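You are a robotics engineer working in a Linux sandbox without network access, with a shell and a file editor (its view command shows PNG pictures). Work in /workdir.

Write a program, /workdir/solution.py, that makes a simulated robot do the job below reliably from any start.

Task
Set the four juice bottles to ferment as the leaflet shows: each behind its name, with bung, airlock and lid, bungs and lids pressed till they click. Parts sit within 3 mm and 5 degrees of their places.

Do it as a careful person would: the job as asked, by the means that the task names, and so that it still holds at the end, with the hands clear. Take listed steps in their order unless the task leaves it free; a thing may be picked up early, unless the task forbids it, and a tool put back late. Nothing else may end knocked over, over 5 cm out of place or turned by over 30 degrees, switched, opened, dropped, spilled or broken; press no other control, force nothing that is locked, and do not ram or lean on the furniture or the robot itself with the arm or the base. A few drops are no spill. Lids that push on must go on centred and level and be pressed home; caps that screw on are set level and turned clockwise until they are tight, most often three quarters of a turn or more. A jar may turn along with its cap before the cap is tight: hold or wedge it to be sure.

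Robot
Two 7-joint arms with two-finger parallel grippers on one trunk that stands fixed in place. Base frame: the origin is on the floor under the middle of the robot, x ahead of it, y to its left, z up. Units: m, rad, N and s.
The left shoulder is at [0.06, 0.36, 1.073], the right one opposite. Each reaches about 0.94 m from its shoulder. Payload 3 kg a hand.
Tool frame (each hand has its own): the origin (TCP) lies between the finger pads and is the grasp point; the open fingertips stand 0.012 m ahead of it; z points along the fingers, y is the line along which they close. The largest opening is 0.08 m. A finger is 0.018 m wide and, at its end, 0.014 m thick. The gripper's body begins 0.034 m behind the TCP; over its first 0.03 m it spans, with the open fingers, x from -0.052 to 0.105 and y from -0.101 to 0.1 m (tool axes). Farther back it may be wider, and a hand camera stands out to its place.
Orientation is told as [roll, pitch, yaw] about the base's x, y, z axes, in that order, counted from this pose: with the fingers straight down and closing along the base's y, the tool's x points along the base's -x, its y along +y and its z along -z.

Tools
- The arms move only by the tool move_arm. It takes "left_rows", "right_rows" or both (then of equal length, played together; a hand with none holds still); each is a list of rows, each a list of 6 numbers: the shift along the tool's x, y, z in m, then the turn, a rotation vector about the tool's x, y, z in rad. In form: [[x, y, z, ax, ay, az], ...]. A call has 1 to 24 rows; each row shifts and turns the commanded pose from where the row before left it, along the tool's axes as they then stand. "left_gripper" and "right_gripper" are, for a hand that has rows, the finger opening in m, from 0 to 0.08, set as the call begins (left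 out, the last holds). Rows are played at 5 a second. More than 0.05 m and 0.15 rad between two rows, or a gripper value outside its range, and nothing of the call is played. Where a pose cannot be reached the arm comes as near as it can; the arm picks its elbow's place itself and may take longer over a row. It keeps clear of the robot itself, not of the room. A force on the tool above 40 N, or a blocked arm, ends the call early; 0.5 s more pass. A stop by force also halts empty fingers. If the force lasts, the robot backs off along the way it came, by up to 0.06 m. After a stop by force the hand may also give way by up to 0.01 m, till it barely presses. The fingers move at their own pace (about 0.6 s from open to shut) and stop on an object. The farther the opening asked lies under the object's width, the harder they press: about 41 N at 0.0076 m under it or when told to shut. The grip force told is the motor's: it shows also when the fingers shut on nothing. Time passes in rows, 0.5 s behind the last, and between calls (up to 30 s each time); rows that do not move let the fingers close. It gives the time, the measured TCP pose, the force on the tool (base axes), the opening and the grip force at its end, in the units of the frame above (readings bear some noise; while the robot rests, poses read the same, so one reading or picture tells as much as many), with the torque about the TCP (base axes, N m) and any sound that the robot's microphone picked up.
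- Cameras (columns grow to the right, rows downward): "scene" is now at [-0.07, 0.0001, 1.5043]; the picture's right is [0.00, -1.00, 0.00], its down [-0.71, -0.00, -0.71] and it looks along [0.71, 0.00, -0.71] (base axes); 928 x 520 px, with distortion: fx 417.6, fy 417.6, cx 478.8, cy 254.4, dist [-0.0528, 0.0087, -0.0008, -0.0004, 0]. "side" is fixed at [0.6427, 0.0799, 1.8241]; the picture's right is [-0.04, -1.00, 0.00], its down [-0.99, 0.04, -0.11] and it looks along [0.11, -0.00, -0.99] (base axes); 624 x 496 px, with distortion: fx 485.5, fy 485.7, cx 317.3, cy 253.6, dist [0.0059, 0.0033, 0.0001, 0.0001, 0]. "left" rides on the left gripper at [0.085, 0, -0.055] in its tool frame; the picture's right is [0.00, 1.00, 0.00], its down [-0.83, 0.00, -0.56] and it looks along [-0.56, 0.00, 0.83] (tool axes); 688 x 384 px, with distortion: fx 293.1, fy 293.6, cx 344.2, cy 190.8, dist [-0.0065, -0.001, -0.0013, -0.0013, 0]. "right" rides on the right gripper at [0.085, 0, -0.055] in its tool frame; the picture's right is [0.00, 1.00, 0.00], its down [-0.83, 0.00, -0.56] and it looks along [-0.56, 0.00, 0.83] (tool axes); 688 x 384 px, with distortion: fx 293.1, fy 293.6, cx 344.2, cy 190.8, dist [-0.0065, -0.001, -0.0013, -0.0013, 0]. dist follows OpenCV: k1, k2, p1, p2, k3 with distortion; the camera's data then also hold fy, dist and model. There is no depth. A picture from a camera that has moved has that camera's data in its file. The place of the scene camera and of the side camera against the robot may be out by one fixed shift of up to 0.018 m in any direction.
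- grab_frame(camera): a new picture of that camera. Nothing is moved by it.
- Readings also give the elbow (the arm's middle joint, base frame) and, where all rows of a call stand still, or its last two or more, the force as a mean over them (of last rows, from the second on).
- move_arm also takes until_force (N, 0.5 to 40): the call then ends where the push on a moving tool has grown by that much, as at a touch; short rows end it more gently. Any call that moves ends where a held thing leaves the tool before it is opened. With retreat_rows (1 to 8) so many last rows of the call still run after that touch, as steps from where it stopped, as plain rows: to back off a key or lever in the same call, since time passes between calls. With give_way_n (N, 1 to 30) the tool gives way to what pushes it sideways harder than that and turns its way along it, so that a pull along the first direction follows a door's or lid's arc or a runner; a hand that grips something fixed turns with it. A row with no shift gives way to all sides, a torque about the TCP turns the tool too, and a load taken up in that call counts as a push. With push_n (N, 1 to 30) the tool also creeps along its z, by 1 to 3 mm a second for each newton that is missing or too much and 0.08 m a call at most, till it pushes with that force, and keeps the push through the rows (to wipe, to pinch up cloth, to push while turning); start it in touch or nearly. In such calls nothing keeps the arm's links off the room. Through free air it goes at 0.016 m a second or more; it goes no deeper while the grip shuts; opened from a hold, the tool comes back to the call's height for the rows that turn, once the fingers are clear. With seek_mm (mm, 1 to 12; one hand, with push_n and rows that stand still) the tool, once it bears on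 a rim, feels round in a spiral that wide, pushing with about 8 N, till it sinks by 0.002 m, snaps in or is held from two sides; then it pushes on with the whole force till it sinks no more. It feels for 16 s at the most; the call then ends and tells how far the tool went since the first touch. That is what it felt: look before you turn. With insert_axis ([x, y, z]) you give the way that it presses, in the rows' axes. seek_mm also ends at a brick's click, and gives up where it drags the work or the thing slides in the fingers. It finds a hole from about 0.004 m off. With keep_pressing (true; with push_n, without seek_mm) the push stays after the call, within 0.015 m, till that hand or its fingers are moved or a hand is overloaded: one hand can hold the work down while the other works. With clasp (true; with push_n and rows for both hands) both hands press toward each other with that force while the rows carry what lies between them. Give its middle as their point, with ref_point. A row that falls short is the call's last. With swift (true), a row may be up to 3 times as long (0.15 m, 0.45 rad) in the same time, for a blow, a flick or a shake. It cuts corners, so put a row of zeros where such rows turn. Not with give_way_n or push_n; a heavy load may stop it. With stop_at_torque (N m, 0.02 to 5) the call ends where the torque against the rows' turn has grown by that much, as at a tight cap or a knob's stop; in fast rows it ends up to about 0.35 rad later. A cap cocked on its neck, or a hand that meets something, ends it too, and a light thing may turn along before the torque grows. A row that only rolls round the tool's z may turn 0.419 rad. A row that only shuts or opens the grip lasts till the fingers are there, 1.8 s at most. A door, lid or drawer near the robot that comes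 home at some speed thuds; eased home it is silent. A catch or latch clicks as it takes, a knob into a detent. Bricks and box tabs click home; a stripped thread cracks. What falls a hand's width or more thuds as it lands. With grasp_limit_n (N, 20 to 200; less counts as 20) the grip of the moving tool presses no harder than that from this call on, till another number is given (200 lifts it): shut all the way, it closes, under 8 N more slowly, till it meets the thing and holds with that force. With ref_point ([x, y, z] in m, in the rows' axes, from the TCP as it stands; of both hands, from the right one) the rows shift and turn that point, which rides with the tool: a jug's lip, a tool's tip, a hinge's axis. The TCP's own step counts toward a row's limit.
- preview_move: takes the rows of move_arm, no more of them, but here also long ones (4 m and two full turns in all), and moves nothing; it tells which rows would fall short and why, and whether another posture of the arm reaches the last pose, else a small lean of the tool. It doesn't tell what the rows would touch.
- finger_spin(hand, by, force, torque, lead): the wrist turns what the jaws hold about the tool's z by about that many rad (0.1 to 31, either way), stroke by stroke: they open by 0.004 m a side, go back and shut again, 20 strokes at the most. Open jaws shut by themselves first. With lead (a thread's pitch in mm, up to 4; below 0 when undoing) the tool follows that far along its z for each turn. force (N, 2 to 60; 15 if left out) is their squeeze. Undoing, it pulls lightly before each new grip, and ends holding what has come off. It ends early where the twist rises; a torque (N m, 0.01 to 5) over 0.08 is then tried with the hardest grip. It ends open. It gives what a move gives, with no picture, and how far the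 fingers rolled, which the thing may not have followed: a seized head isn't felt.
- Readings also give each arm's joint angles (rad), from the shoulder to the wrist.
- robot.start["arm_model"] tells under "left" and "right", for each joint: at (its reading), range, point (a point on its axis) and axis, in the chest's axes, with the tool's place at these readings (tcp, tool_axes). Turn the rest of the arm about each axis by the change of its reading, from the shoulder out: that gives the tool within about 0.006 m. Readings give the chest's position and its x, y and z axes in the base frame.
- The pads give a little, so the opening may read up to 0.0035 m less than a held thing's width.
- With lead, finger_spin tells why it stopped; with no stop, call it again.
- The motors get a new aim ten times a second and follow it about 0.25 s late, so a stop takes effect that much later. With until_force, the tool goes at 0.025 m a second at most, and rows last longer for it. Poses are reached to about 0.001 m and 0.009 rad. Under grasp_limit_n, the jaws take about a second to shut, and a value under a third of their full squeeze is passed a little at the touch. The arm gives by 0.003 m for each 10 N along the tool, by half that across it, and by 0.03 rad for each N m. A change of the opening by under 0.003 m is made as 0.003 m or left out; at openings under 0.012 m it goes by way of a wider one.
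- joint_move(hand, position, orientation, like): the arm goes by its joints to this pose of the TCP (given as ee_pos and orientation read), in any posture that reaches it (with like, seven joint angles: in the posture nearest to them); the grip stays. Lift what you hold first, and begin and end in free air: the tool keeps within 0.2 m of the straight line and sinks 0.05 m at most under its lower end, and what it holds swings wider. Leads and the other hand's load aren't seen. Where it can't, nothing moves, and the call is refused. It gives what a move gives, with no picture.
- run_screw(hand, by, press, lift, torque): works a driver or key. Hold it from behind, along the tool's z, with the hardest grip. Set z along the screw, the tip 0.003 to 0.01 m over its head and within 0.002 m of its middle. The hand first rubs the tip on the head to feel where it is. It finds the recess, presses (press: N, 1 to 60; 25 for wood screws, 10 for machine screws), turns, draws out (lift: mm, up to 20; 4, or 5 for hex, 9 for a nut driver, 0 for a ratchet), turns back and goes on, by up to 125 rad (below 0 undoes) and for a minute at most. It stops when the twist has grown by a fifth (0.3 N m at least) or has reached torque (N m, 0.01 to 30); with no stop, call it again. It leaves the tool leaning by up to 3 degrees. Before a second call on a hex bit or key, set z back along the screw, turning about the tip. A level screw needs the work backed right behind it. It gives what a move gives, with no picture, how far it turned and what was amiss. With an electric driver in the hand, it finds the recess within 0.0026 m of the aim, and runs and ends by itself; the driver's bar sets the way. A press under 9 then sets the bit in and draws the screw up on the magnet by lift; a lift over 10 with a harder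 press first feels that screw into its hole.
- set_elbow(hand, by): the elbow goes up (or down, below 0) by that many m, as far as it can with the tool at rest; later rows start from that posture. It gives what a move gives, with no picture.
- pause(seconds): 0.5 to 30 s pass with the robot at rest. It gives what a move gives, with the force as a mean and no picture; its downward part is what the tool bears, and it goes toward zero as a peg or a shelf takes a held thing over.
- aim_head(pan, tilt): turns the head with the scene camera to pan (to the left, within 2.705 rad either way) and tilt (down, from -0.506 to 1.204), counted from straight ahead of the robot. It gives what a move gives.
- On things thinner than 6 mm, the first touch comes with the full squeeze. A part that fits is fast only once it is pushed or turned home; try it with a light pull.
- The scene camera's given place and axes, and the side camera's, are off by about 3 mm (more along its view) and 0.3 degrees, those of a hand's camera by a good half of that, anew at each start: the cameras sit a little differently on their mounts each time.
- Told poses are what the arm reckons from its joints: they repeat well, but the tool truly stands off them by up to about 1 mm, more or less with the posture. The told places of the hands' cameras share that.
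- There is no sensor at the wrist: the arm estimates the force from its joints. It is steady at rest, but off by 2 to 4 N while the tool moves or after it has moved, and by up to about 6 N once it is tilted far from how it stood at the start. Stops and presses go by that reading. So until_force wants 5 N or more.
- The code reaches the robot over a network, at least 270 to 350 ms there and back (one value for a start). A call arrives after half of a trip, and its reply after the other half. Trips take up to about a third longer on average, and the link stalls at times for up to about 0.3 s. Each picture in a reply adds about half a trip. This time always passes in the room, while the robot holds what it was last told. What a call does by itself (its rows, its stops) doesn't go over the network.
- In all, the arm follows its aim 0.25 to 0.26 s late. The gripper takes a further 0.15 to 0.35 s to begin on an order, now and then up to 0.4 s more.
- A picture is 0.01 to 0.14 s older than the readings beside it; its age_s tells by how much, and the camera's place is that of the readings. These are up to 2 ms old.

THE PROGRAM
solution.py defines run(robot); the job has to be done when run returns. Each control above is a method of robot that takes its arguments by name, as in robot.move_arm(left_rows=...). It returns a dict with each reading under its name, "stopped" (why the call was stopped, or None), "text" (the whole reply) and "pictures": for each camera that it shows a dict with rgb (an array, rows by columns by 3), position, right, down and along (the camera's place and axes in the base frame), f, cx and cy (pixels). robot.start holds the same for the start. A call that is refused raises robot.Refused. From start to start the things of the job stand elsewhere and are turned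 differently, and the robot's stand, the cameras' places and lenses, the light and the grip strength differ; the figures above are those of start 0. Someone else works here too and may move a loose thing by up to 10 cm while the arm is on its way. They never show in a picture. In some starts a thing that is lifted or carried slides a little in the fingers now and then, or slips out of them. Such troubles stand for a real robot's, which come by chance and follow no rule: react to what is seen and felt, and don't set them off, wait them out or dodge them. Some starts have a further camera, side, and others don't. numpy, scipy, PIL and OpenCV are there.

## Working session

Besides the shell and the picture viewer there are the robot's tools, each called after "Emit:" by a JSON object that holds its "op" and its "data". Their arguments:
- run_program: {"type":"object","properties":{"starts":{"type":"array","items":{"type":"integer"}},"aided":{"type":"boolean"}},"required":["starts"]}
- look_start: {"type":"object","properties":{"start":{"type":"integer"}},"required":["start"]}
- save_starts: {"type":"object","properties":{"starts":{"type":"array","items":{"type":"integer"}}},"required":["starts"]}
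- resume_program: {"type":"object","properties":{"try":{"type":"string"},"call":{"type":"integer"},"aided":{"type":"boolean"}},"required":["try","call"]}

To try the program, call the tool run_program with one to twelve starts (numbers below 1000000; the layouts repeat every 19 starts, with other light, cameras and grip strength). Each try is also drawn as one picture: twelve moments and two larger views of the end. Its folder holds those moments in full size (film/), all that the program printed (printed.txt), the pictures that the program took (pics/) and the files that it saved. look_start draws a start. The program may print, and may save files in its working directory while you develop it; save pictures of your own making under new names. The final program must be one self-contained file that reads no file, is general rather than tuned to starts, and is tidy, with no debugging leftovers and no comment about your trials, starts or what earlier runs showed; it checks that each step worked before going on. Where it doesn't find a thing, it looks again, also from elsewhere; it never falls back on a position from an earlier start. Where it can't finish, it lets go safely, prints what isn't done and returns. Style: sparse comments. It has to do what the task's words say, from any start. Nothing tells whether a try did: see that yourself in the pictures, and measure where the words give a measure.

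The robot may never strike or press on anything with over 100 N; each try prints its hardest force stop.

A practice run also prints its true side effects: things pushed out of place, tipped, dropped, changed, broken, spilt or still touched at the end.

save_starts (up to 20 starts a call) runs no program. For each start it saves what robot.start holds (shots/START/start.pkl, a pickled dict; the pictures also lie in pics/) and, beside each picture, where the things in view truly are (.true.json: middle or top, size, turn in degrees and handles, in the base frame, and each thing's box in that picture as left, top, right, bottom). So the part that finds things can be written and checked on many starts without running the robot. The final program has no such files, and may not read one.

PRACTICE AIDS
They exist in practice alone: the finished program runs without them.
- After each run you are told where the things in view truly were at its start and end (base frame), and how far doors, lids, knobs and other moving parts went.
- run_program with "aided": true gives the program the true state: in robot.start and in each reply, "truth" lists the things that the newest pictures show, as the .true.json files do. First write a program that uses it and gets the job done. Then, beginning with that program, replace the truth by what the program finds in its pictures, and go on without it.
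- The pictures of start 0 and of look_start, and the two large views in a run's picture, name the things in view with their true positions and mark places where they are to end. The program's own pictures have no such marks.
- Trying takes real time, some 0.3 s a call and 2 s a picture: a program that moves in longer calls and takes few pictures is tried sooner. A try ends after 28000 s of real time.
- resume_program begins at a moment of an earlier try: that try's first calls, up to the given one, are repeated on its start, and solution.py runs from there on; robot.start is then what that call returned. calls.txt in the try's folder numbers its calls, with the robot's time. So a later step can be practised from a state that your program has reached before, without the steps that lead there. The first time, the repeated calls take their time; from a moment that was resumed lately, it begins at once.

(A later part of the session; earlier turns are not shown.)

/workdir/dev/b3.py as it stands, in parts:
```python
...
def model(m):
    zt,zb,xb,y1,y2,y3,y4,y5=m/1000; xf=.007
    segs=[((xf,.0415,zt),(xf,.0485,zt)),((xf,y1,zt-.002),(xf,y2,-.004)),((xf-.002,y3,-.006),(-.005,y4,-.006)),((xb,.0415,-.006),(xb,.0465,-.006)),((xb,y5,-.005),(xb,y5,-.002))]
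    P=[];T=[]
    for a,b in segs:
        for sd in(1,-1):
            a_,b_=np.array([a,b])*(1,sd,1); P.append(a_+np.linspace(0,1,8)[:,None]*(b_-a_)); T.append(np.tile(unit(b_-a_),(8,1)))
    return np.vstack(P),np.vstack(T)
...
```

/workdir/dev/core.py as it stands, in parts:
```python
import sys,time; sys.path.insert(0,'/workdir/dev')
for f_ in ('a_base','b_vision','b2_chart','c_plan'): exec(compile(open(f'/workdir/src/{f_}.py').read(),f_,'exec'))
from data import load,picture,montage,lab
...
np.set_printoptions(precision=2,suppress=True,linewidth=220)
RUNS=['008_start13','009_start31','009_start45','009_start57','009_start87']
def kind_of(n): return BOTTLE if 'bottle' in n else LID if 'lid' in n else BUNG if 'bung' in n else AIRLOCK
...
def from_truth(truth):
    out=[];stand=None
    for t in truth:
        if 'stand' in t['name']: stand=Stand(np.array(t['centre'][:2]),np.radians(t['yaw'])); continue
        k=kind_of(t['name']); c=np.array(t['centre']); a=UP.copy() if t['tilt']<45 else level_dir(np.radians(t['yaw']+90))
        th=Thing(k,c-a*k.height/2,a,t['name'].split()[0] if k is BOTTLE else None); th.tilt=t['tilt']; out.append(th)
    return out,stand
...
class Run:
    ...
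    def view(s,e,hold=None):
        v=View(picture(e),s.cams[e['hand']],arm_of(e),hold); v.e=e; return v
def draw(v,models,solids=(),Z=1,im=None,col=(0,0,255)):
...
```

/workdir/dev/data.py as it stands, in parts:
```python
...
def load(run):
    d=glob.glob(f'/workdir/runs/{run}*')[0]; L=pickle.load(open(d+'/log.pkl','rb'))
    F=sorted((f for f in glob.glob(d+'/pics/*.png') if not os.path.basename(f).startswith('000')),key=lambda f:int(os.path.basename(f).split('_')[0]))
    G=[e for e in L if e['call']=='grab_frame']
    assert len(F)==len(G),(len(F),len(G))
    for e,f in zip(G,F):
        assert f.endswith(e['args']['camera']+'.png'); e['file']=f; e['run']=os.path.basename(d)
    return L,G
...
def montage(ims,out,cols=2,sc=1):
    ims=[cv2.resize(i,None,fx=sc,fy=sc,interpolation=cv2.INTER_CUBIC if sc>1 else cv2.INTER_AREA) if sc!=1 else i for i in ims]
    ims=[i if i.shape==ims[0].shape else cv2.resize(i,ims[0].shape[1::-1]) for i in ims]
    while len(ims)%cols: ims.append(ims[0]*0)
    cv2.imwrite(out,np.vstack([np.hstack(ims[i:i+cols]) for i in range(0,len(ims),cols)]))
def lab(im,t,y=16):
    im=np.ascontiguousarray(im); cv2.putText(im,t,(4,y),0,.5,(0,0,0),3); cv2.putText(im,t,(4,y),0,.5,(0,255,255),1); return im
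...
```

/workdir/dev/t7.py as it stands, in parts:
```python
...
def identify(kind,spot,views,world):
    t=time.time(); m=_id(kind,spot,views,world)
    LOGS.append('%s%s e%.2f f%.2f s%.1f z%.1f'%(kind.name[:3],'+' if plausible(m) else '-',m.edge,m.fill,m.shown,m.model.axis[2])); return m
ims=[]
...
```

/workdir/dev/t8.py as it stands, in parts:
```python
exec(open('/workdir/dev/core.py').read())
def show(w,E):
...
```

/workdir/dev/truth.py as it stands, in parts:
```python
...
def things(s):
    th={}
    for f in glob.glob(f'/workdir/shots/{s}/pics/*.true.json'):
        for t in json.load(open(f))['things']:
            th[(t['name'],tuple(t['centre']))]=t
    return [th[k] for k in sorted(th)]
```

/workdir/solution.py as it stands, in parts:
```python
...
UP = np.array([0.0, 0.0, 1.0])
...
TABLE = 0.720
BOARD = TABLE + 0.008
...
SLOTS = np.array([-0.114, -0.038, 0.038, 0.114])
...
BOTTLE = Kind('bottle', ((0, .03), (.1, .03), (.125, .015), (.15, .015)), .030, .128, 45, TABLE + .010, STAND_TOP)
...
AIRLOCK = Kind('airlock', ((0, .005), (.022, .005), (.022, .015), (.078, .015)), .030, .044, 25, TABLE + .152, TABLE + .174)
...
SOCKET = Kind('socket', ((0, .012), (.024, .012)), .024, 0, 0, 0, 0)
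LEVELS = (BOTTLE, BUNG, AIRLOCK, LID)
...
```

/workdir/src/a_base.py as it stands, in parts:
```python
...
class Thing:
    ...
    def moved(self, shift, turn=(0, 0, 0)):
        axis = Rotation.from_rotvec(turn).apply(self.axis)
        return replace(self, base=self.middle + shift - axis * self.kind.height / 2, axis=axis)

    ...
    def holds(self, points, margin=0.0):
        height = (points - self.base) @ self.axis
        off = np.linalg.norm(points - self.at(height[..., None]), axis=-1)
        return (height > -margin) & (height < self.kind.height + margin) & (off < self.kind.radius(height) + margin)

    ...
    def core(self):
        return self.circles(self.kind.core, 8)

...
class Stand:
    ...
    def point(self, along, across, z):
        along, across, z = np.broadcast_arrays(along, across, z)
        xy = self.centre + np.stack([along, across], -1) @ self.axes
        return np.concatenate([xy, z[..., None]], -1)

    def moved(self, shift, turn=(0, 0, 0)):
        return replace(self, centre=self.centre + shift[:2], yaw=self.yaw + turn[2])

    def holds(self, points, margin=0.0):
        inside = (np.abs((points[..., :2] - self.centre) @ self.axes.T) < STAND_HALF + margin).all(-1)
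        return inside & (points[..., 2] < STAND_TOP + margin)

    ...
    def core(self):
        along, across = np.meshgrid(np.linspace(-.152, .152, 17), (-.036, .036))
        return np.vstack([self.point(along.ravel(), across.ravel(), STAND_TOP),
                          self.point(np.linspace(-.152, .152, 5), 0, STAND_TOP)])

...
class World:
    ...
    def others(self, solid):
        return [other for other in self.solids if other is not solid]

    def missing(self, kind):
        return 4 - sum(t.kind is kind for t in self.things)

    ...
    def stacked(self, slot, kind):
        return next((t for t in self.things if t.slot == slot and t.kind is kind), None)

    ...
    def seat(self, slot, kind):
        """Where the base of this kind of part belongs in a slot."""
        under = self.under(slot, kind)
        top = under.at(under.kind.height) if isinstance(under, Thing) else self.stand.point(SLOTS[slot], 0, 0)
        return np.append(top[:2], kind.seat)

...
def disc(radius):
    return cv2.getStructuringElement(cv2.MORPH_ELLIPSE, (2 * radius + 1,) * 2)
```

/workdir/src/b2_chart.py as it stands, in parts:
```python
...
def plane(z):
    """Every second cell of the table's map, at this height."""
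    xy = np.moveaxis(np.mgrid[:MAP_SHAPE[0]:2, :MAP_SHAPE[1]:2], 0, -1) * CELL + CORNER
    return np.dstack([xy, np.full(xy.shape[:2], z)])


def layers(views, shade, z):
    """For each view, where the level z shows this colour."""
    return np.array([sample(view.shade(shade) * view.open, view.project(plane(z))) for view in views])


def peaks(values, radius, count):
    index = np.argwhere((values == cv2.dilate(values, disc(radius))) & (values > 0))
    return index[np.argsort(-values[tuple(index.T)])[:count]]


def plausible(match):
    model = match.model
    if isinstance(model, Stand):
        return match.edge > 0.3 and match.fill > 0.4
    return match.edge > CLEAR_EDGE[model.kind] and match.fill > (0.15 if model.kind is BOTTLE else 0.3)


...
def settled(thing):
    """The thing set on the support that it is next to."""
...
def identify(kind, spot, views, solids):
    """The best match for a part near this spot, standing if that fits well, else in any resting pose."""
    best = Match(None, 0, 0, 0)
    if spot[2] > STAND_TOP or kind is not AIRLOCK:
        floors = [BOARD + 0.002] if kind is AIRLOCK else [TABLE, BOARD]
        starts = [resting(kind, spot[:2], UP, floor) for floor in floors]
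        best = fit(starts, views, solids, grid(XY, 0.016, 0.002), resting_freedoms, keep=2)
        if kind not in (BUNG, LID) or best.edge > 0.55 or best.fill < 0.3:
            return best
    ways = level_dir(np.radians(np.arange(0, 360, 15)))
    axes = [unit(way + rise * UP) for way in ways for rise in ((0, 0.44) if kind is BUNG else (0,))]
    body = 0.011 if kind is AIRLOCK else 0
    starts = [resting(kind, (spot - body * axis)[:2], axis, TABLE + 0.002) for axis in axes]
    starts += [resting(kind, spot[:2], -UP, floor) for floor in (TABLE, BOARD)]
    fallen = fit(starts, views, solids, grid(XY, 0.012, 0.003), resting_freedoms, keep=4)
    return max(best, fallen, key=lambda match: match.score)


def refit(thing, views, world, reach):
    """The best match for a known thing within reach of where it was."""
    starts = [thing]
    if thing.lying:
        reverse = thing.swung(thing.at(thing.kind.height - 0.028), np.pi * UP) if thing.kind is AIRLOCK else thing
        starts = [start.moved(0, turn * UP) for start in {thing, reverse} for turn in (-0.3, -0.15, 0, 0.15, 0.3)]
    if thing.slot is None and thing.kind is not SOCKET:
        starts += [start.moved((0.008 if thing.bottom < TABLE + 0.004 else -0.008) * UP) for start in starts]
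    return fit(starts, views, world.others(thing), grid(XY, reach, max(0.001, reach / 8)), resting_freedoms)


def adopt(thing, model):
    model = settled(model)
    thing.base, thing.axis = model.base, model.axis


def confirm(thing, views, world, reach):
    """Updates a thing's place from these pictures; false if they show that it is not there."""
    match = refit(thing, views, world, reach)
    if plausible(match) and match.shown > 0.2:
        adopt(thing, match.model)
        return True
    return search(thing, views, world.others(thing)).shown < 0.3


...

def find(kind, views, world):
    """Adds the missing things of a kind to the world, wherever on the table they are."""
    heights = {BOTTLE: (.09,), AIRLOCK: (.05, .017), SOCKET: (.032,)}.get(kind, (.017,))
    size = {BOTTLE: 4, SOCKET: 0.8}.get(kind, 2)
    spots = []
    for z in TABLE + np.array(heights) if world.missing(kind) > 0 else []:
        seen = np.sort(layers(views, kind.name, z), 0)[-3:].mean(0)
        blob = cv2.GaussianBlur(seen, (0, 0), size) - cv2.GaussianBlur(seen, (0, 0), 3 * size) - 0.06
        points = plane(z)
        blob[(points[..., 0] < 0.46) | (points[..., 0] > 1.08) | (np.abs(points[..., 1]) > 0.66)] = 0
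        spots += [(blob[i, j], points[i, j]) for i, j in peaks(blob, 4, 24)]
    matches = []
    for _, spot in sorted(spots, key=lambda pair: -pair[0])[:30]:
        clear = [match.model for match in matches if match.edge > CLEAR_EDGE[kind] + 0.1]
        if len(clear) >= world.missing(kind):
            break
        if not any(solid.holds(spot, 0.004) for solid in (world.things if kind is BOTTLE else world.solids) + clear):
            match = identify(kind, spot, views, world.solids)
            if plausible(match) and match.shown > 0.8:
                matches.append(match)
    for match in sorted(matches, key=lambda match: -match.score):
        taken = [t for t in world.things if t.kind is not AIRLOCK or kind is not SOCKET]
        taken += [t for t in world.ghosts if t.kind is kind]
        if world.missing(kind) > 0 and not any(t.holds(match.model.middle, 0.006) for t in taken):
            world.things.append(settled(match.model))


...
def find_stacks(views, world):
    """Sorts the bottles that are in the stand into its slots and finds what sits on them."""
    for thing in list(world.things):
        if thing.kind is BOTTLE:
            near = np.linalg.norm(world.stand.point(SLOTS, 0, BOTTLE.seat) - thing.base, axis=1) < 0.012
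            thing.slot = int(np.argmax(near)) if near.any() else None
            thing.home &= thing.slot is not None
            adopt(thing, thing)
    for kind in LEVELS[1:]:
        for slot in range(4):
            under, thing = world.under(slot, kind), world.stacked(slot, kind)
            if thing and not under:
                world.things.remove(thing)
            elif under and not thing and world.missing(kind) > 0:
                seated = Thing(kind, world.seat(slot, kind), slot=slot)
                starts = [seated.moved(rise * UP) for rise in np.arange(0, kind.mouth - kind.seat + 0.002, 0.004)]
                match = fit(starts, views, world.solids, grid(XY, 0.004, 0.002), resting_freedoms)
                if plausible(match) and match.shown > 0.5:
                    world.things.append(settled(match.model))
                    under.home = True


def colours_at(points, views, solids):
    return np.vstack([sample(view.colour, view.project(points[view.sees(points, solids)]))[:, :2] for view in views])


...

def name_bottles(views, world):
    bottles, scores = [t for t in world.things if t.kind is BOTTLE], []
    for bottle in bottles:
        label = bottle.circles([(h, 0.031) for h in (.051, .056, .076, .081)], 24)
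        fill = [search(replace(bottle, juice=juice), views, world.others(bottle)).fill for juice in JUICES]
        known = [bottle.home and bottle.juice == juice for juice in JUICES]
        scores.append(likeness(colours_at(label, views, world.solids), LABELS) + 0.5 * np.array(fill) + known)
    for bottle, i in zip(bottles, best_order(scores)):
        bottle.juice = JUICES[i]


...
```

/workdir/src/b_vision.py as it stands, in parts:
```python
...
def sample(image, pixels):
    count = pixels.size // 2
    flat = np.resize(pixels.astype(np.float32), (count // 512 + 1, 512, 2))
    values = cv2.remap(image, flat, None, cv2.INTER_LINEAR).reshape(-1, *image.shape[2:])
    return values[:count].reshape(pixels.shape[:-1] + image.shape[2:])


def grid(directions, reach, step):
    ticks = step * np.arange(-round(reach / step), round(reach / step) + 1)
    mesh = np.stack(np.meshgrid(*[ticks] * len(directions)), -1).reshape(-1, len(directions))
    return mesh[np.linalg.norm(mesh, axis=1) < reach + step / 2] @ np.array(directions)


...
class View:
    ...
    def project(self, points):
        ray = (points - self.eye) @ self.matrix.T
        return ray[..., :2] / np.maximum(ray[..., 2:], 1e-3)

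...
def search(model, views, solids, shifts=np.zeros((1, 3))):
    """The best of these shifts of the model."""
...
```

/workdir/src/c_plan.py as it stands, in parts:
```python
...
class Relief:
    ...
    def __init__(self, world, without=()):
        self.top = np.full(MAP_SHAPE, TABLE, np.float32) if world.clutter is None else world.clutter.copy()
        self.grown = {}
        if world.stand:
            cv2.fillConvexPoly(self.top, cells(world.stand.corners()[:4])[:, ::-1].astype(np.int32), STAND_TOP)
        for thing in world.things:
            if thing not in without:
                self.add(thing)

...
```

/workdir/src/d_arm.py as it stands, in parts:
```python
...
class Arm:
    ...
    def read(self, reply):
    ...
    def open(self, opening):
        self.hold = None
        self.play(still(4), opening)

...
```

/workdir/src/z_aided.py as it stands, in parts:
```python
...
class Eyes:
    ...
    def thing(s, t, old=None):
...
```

View /workdir/dev/a.png

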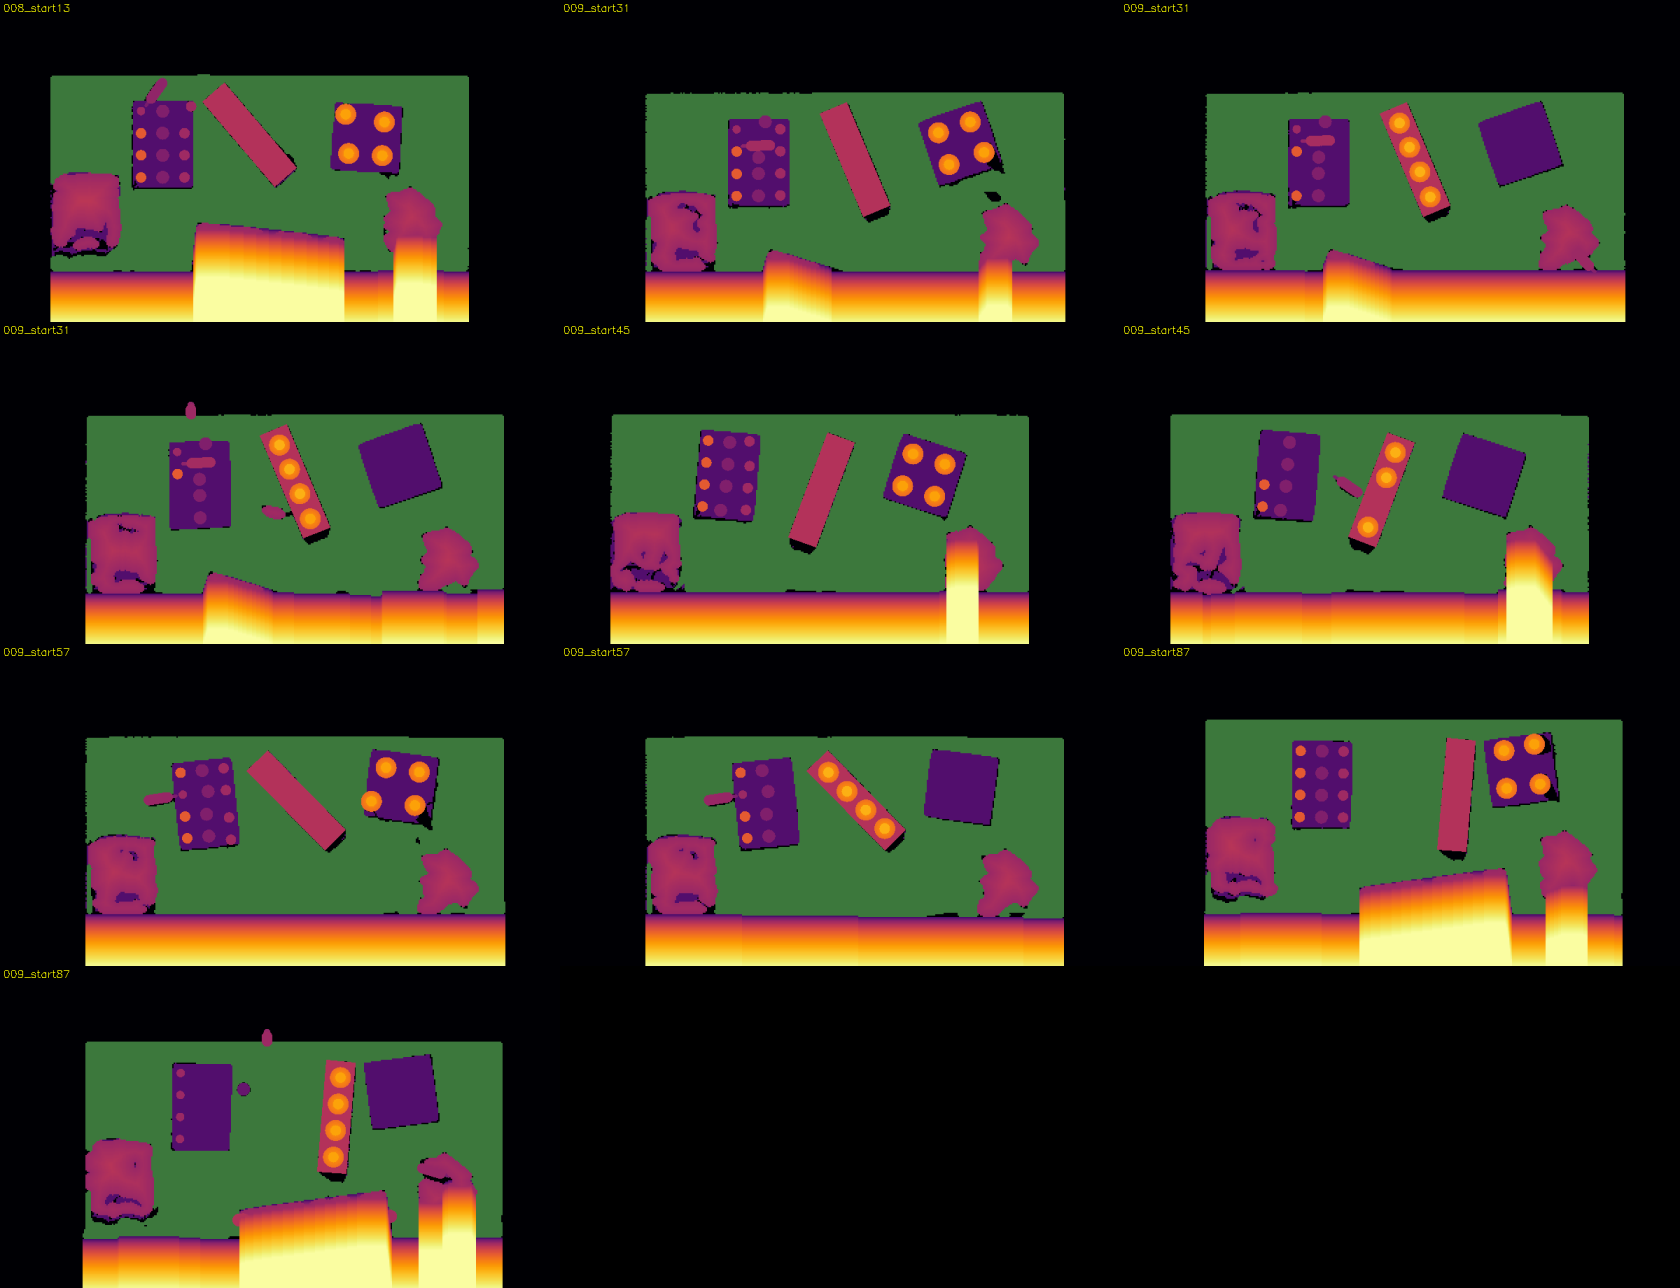

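```bash
cd /workdir; cat > dev/t9.py <<'E'
exec(open('/workdir/dev/core.py').read())
ims=[]
for run,i in (('009_start87',6),('009_start45',6),('009_start31',12)):
    r=Run(run); E=[e for e in r.G if e['tag']=='survey'][i:i+6]; V=[r.view(e) for e in E]
    T=[];st=None
    for e in E:
        a,b=from_truth(e['reply']['truth']); st=st or b
        T+=[t for t in a if not any(u.kind is t.kind and np.linalg.norm(u.middle-t.middle)<.005 for u in T)]
    for t in T:
        if t.base[2]>.8 or st.holds(t.base):
            t.slot=0
            below=[u for u in T if u is not t and u.base[2]<t.base[2]+.001 and LEVELS.index(u.kind)<=LEVELS.index(t.kind)]+[st]
            o=[]
            for S in (below,[u for u in T if u is not t]+[st]):
                m=fit([t],V,S,grid(XY,.004,.002),resting_freedoms); o.append('e%.2f f%.2f s%.1f'%(m.edge,m.fill,m.shown))
            print(run,t.kind.name,t.base,*o,sep=' | ')
    if run.endswith('87'): ims+=[draw(v,T,T+[st]) for v in V]
montage(ims,'/workdir/dev/b.png',3,.9)
E
python3 dev/t9.py
```

```text
009_start87 | bottle | [0.84 0.15 0.73] | e0.29 f0.65 s1.9 | e0.46 f0.76 s1.2
009_start87 | airlock | [0.77 0.16 0.87] | e0.26 f0.88 s2.8 | e0.46 f0.98 s1.1
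009_start87 | bottle | [0.77 0.16 0.73] | e0.35 f0.82 s3.0 | e0.45 f0.84 s2.2
009_start87 | airlock | [0.69 0.17 0.87] | e0.20 f0.69 s3.4 | e0.37 f0.98 s1.2
009_start87 | bottle | [0.69 0.17 0.73] | e0.33 f0.72 s3.6 | e0.45 f0.84 s2.6
009_start87 | airlock | [0.62 0.17 0.87] | e0.44 f0.98 s3.2 | e0.44 f0.98 s3.2
009_start87 | bottle | [0.62 0.17 0.73] | e0.36 f0.72 s3.4 | e0.48 f0.81 s2.5
009_start87 | airlock | [0.84 0.15 0.87] | e0.20 f0.92 s0.8 | e0.39 f0.99 s0.4
009_start87 | bung | [0.84 0.15 0.87] | e0.23 f0.23 s1.5 | e0.38 f0.83 s0.6
009_start87 | lid | [0.84 0.15 0.94] | e0.65 f1.00 s0.4 | e0.65 f1.00 s0.4
009_start87 | bung | [0.69 0.17 0.87] | e0.26 f0.18 s3.6 | e0.43 f0.80 s1.6
009_start87 | lid | [0.77 0.16 0.94] | e0.52 f1.00 s2.3 | e0.52 f1.00 s2.3
009_start87 | bung | [0.62 0.17 0.87] | e0.28 f0.13 s3.6 | e0.47 f0.52 s1.7
009_start87 | lid | [0.69 0.17 0.94] | e0.51 f1.00 s2.9 | e0.51 f1.00 s2.9
009_start87 | bung | [0.77 0.16 0.87] | e0.31 f0.24 s2.9 | e0.44 f0.71 s1.4
009_start45 | bottle | [ 0.67 -0.01  0.73] | e0.44 f0.92 s4.2 | e0.53 f0.93 s3.4
009_start45 | airlock | [ 0.89 -0.09  0.87] | e0.66 f1.00 s0.1 | e0.66 f1.00 s0.1
009_start45 | bottle | [ 0.74 -0.04  0.73] | e0.43 f0.97 s4.1 | e0.53 f0.99 s3.2
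009_start45 | bottle | [ 0.81 -0.07  0.73] | e0.44 f0.56 s3.2 | e0.52 f0.58 s2.6
009_start45 | bottle | [ 0.89 -0.09  0.73] | e0.47 f0.75 s2.0 | e0.55 f0.77 s1.7
009_start45 | bung | [ 0.89 -0.09  0.87] | e0.43 f0.52 s0.7 | e0.49 f0.77 s0.6
009_start45 | bung | [ 0.81 -0.07  0.87] | e0.69 f0.97 s2.9 | e0.69 f0.97 s2.9
009_start45 | bung | [ 0.74 -0.04  0.87] | e0.66 f0.98 s3.3 | e0.66 f0.98 s3.3
009_start45 | bung | [ 0.67 -0.01  0.87] | e0.71 f1.00 s3.5 | e0.71 f1.00 s3.5
009_start31 | bottle | [0.86 0.08 0.73] | e0.43 f0.68 s2.5 | e0.50 f0.68 s2.0
009_start31 | bottle | [0.79 0.05 0.73] | e0.40 f0.83 s3.5 | e0.48 f0.83 s2.8
009_start31 | bottle | [0.72 0.03 0.73] | e0.36 f0.83 s4.1 | e0.44 f0.84 s3.3
009_start31 | airlock | [0.86 0.08 0.87] | e0.57 f1.00 s0.2 | e0.57 f1.00 s0.2
009_start31 | bottle | [ 0.65 -0.    0.73] | e0.39 f0.74 s4.1 | e0.46 f0.75 s3.2
009_start31 | bung | [0.86 0.08 0.87] | e0.29 f0.49 s1.4 | e0.41 f0.83 s1.0
009_start31 | bung | [0.72 0.03 0.87] | e0.67 f1.00 s3.1 | e0.67 f1.00 s3.1
009_start31 | bung | [0.79 0.05 0.87] | e0.63 f1.00 s3.1 | e0.63 f1.00 s3.1
009_start31 | bung | [ 0.65 -0.    0.87] | e0.69 f1.00 s3.6 | e0.69 f1.00 s3.6
```

View /workdir/dev/b.png

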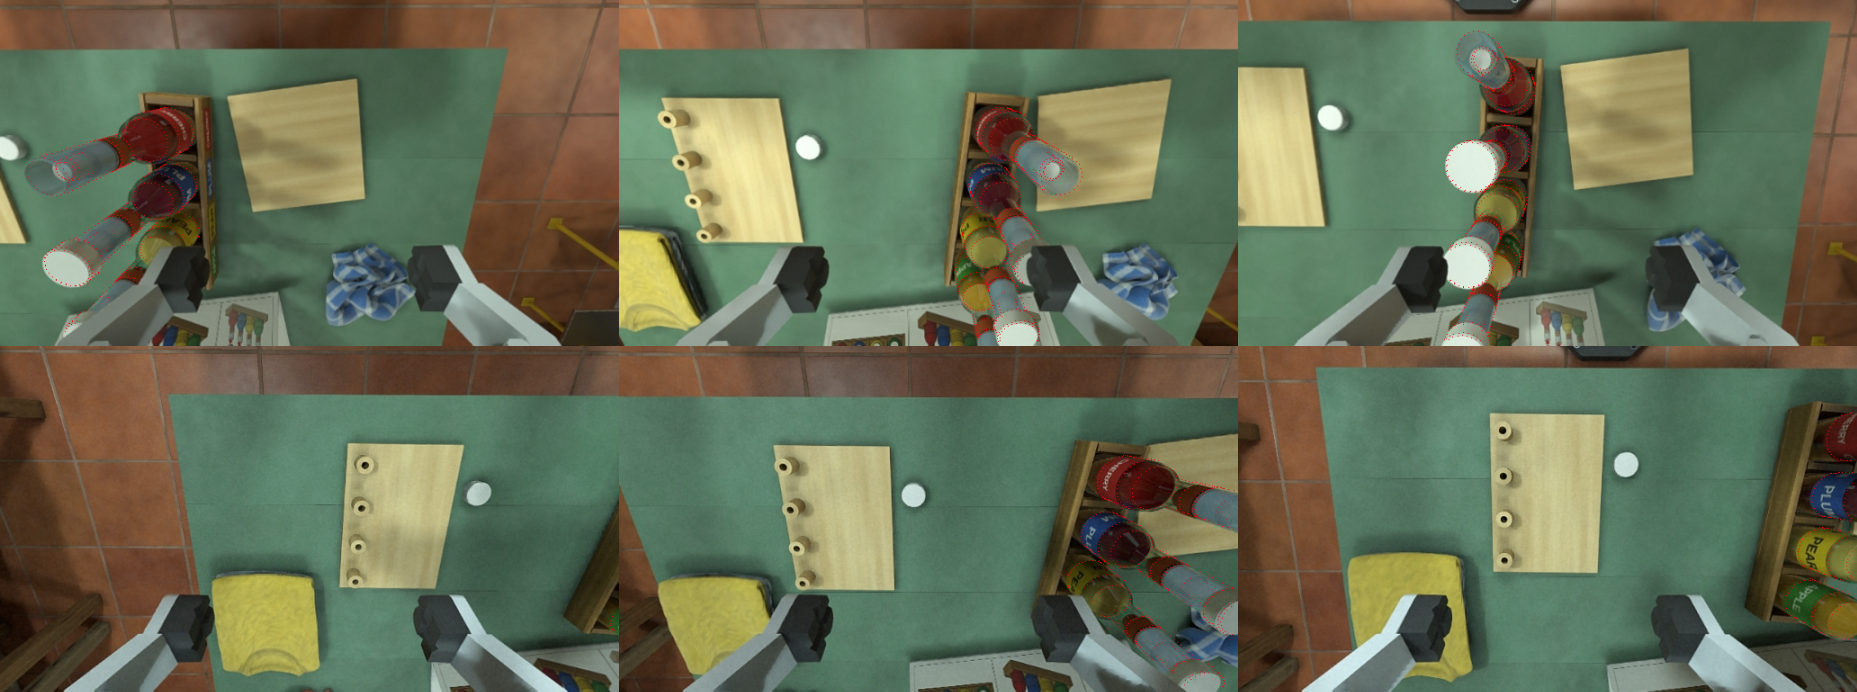

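```bash
cd /workdir; cat > dev/ed.py <<'E'
def sub(path, a, b, n=1):
    path='/workdir/src/'+path+'.py'; s=open(path).read(); assert s.count(a)>=1, (path,a); assert n!=1 or s.count(a)==1,('ambiguous',a); open(path,'w').write(s.replace(a,b,n))
def fn(path, start, end, new):
    path='/workdir/src/'+path+'.py'; s=open(path).read(); i=s.index(start); j=s.index(end,i+1); open(path,'w').write(s[:i]+new+s[j:])
E
python3 - <<'E'
exec(open('/workdir/dev/ed.py').read())
B='b2_chart'
sub(B,"""    fallen = fit(starts, views, solids, grid(XY, 0.012, 0.003), resting_freedoms, keep=4)
    return max(best, fallen, key=lambda match: match.score)
""","""    fallen = fit(starts, views, solids, grid(XY, 0.012, 0.003), resting_freedoms, keep=4)
    return max(best, fallen, refit(settled(fallen.model), views, solids, 0.008), key=lambda match: match.score)
""")
sub(B,"def refit(thing, views, world, reach):","def refit(thing, views, solids, reach):")
sub(B,"return fit(starts, views, world.others(thing), grid(XY, reach","return fit(starts, views, solids, grid(XY, reach")
sub(B,"match = refit(thing, views, world, reach)","match = refit(thing, views, world.others(thing), reach)")
sub(B,"""        starts += [start.moved((0.008 if thing.bottom < TABLE + 0.004 else -0.008) * UP) for start in starts]""",
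"""        starts += [start.moved(((BOARD if thing.bottom < TABLE + 0.004 else TABLE) - thing.bottom) * UP) for start in starts]""")
fn(B,"def find(kind","    matches = []",'''def support(views, world):
    """Where a part may be: on the table or a board, give or take what small things hide of them."""
    ground = np.maximum(layers(views, 'table', TABLE).max(0), np.sort(layers(views, 'wood', BOARD), 0)[-2]) > 0.7
    ground = cv2.morphologyEx(np.uint8(ground), cv2.MORPH_OPEN, disc(1))
    if world.stand:
        ground |= world.stand.holds(plane(TABLE), 0.012)
    return cv2.erode(cv2.morphologyEx(ground, cv2.MORPH_CLOSE, disc(7)), disc(1)) > 0


def find(kind, views, world):
    """Adds the missing things of a kind to the world, wherever on the table they are."""
    if world.missing(kind) <= 0:
        return
    heights = {BOTTLE: (.09,), AIRLOCK: (.05, .019), SOCKET: (.032,)}.get(kind, (.017,))
    size = {BOTTLE: 4, SOCKET: 0.8}.get(kind, 2)
    allowed, spots = plane(0)[..., 0] > 0.46 if kind is BOTTLE else support(views, world), []
    for z in TABLE + np.array(heights):
        seen = np.sort(layers(views, kind.name, z), 0)[-3:].mean(0)
        blob = cv2.GaussianBlur(seen, (0, 0), size) - cv2.GaussianBlur(seen, (0, 0), 3 * size) - 0.06
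        points = plane(z)
        spots += [(blob[i, j], points[i, j]) for i, j in peaks(blob * allowed, 4, 24)]
''')
fn(B,"    for kind in LEVELS[1:]:\n        for slot in range(4):\n            under, thing","def colours_at",'''    for kind in LEVELS[::-1]:
        for slot in range(4):
            seated = Thing(kind, world.seat(slot, kind), slot=slot)
            if not world.stacked(slot, kind) and world.missing(kind) > 0:
                rises = [0] if kind is BOTTLE else np.arange(0, kind.mouth - kind.seat + 0.002, 0.004)
                match = fit([seated.moved(rise * UP) for rise in rises], views, world.solids, grid(XY, 0.004, 0.002), resting_freedoms)
                if plausible(match) and match.shown > 0.3:
                    world.things.append(settled(match.model))
            above = [t for t in world.things if t.slot == slot and t.kind.seat > kind.seat]
            if above:
                if not world.stacked(slot, kind):
                    world.things.append(replace(seated, base=np.append(above[-1].base[:2], kind.seat)))
                world.stacked(slot, kind).home = True


''')
sub(B,"""    name_bottles(views, world)
    if world.stand:
        find_stacks(views, world)
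""","""    if world.stand:
        find_stacks(views, world)
    name_bottles(views, world)
""")
sub(B,"""            thing.home &= thing.slot is not None
            adopt(thing, thing)
""","""            adopt(thing, thing)
            thing.home &= thing.slot is not None
    world.things = [t for t in world.things if t.slot is None
                    or np.linalg.norm((t.base - world.stand.point(SLOTS[t.slot], 0, 0))[:2]) < 0.015]
""")
E
python3 dev/t8.py | grep -v "socket\|lid \[.*\[.*\[.*\[.*\]$"
```

```text
008_start13 3 t 17.9
   stand (array([-0.85, -1.02]), np.float64(0.45))
   bottle [ 0.8  0.3 -0. ] [ 0.6  0.1 -0. ] [ 0.8  0.3 -0. ] [-0.3 -0.1 -0. ]
   bung [-1.4 -0.9  0. ] [-1.4 -0.8  0. ] [-0.9 -0.9  0. ] [-1.3 -0.8  0. ]
   airlock [-1.2 -1.1  0. ] [-1.5 -0.9  0. ] [-1.3 -0.9  0. ] [-0.5 -1.5 -2.9] axis[-0.81  0.59 -0.01]
   again: t 3.1 20 20 []
009_start31 3 t 13.0
   stand (array([-0.32,  1.22]), np.float64(-0.23))
   bottle [-1.4  1.3 -0. ] [-1.7  1.6 -0. ] [-0.7  1.3 -0. ] [-0.8  1.8 -0. ]
   bung [0.1 1.5 0. ] [0.2 1.6 0. ] [0.4 1.5 0. ] [0.6 1.4 0. ]
   airlock [1.6 0.7 0. ] [2.1 0.6 0. ] [1.  0.8 0. ] [ 1.3  1.7 -1.8] axis[-0.03  1.   -0.01]
   again: t 3.6 20 20 []
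009_start31 230 t 23.2
   stand (array([0.11, 0.6 ]), np.float64(-0.42))
   bottle s0[ 0.7  1.7 -0. ] s1[ 0.9  1.2 -0. ] s2[ 0.1  1.9 -0. ] s3[ 0.6  1.5 -0. ]
   bung s0[ 0.6  1.6 -0. ] s1[ 0.7  1.1 -0. ] s2[ 0.1  2.  -0. ] s3[ 1.   1.2 -0. ]
   airlock [2.6 0.3 0. ] [1.3 1.2 0.1] axis[-0.02  1.   -0.  ] [1.7 0.7 0. ]
   again: t 15.3 18 18 []
009_start31 258 t 39.4
   stand (array([-0.62,  1.52]), np.float64(0.18))
   bottle s0[ 0.5  1.6 -0. ] s1[ 0.7  1.1 -0. ] s2[-0.2  1.8 -0. ] s3[ 0.3  1.6 -0. ]
   bung s0[ 0.4  1.5 -0. ] s1[ 0.4  1.1 -0. ] s2[-0.4  2.  -0. ] at[1036.  636.  744.] axis[-0.81  0.59 -0.03]
   airlock [1.3 0.5 0. ] [ 0.8  1.2 -1.7] axis[-0.05  1.   -0.01]
   again: t 19.0 16 16 []
009_start45 3 t 6.0
   stand (array([-0.44, -0.25]), np.float64(-0.55))
   bottle [ 0.3 -0.2 -0. ] [ 0.3  0.  -0. ] [ 0.  -0.3 -0. ] [-0.1  0.5 -0. ]
   bung [-0.6  0.4  0. ] [-1.3  0.7  0. ] [-0.5  0.5  0. ] [-1.   0.5  0. ]
   airlock [-1.3  0.4  0. ] [-1.   0.5  0. ] [-0.6 -0.   0. ] [-1.4  0.1  0. ]
   lid at[ 837. -342.  728.] [-0.6  0.6 -0.5] [-1.1  0.1 -0.5] [-1.4  0.8 -0.5]
   again: t 2.7 20 20 []
009_start45 224 t 27.0
   stand (array([-0.41,  0.04]), np.float64(-0.42))
   bottle s3[-0.  -0.1 -0. ] s2[-0.   0.2 -0. ] s0[-1.  -0.2 -0. ] s1[-0.1  0.  -0. ]
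   bung s0[-0.7 -0.2 -0. ] s1[-0.4 -0.  -0. ] s2[-0.1  0.1 -0. ] s3[-0.2 -0.1 -0. ]
   airlock [-0.5  0.3  0. ] [-1.3  0.3  0. ] [ 0.2 -0.1  0.1] axis[0.56 0.83 0.  ]
   lid at[ 837. -342.  728.] [-1.3  0.2 -0.5] [-1.1  0.5 -0.5] [-0.5  0.2 -0.5]
   again: t 21.8 17 17 []
009_start57 3 t 20.6
   stand (array([ 0.23, -0.37]), np.float64(-0.37))
   bottle [ 0.2 -0.3 -0. ] [ 1.   0.1 -0. ] [ 0.5  0.3 -0. ] [ 0.3  0.1 -0. ]
   bung [ 0.2 -0.   0. ] [-0.3  0.4  0. ] [-0.6 -0.   0. ] [-0.3  0.5  0. ]
   airlock [-0.1  0.7  0. ] [-0.8  0.1  0. ] [-0.   0.8  0. ] [1.2 1.2 0.3] axis[ 0.15 -0.99  0.02]
   again: t 3.6 20 20 []
009_start57 197 t 23.4
   stand (array([ 0.34, -0.74]), np.float64(-0.56))
   bottle s0[-0.2  0.1 -0. ] s1[ 0.1  0.  -0. ] s3[ 0.1  0.1 -0. ] s2[ 0.4 -0.1 -0. ]
   bung s0[-0.2 -0.  -0. ] s1[-0. -0. -0.] s2[ 0.2 -0.3 -0. ] s3[ 0.7 -0.1 -0. ]
   airlock [-0.2  0.6  0. ] [-0.9  0.9  0. ] [-0.2  0.8  0. ] [1.3 1.3 0.2] axis[ 0.15 -0.99  0.01]
   again: t 3.0 20 20 []
009_start87 3 t 10.0
   stand (array([ 0.42, -2.3 ]), np.float64(0.19))
   bottle [ 0.3 -1.6 -0. ] [ 0.3 -1.1 -0. ] [ 0.6 -1.2 -0. ] [ 0.5 -1.8 -0. ]
   bung [ 0.1 -1.8  0. ] [ 0.  -1.6  0. ] [-0.2 -1.2  0. ] [-0.1 -1.8  0. ]
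   airlock [-0.7 -1.3  0. ] [-0.7 -0.3  0. ] [-0.5 -0.9  0. ] [-0.7 -0.5  0. ]
   again: t 2.7 20 20 []
009_start87 375 t 7.1
   stand (array([ 0.63, -2.54]), np.float64(0.09))
   bottle s1[ 1.  -1.9 -0. ] s2[ 0.6 -1.6 -0. ] s3[ 0.9 -2.2 -0. ] s0[ 0.8 -1.4 -0. ]
   bung s0[-0.1 -0.7 -0. ] s1[ 1.4 -1.2 -0. ] s2[ 0.5 -1.3 -0. ] s3[ 0.7 -2.  -0. ]
   airlock s0[ 1.1 -0.9 -0. ] s1[ 1.6 -1.1 -0. ] s2[ 0.6 -1.1 -0. ] s3[ 0.6 -1.9 -0. ]
   lid s0[-2.2  0.8 -0.5] s1[ 1.8 -1.  -0.5] s2[ 0.3 -0.5 -0.5] at[ 651. -105.  720.]
   again: t 3.2 20 20 []
```

```bash
cd /workdir; cat > dev/t9.py <<'E'
exec(open('/workdir/dev/core.py').read())
ims=[]
for run,i in (('009_start31',12),('009_start45',6),('008_start13',0),('009_start57',0)):
    r=Run(run); E=[e for e in r.G if e['tag']=='survey'][i:i+6]; V=[r.view(e) for e in E]
    w=pickle.load(open(f'/workdir/dev/w_{run}_{i}.pkl','rb'))
    T=[]
    for e in E:
        a,b=from_truth(e['reply']['truth']); T+=[t for t in a if t.lying and t.bottom<.725 and not any(np.linalg.norm(u.middle-t.middle)<.005 for u in T)]
    for t in T:
        S=[s for s in w.solids if np.linalg.norm(s.middle-t.middle)>.02]
        m=refit(t,V,S,.006); print(run,t.middle,t.axis,'e%.2f f%.2f s%.1f'%(m.edge,m.fill,m.shown),m.model.middle,m.model.axis)
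        for v in V:
            c=v.project(m.model.middle); k=search(m.model,[v],S)
            if k.shown>.1:
                im=draw(v,[],Z=4); im2=draw(v,[m.model],S,Z=4); c=(c*4).astype(int)
                crop=lambda im: cv2.getRectSubPix(im,(220,220),tuple(map(float,c)))
                col=sample(v.colour,v.project(m.model.core()))
                ims.append(lab(np.hstack([crop(im),crop(im2)]),'%s e%.2f f%.2f %s'%(run[-2:],k.edge,k.fill,np.median(col,0))))
montage(ims,'/workdir/dev/b.png',4,1)
E
python3 dev/t9.py
```

```text
009_start31 [ 0.83 -0.02  0.73] [0.14 0.99 0.  ] e0.14 f0.97 s2.8 [ 0.83 -0.02  0.73] [-0.14  0.99 -0.  ]
009_start45 [ 0.76 -0.15  0.73] [0.56 0.83 0.  ] e0.27 f0.99 s4.1 [ 0.76 -0.16  0.73] [0.56 0.83 0.01]
008_start13 [ 0.57 -0.36  0.73] [ 0.78 -0.63  0.  ] e0.11 f1.00 s3.4 [ 0.56 -0.36  0.74] [ 0.6  -0.8   0.02]
009_start57 [ 0.74 -0.34  0.73] [-0.12  0.99  0.  ] e0.15 f0.98 s4.0 [ 0.74 -0.35  0.74] [-0.17  0.99 -0.01]
```

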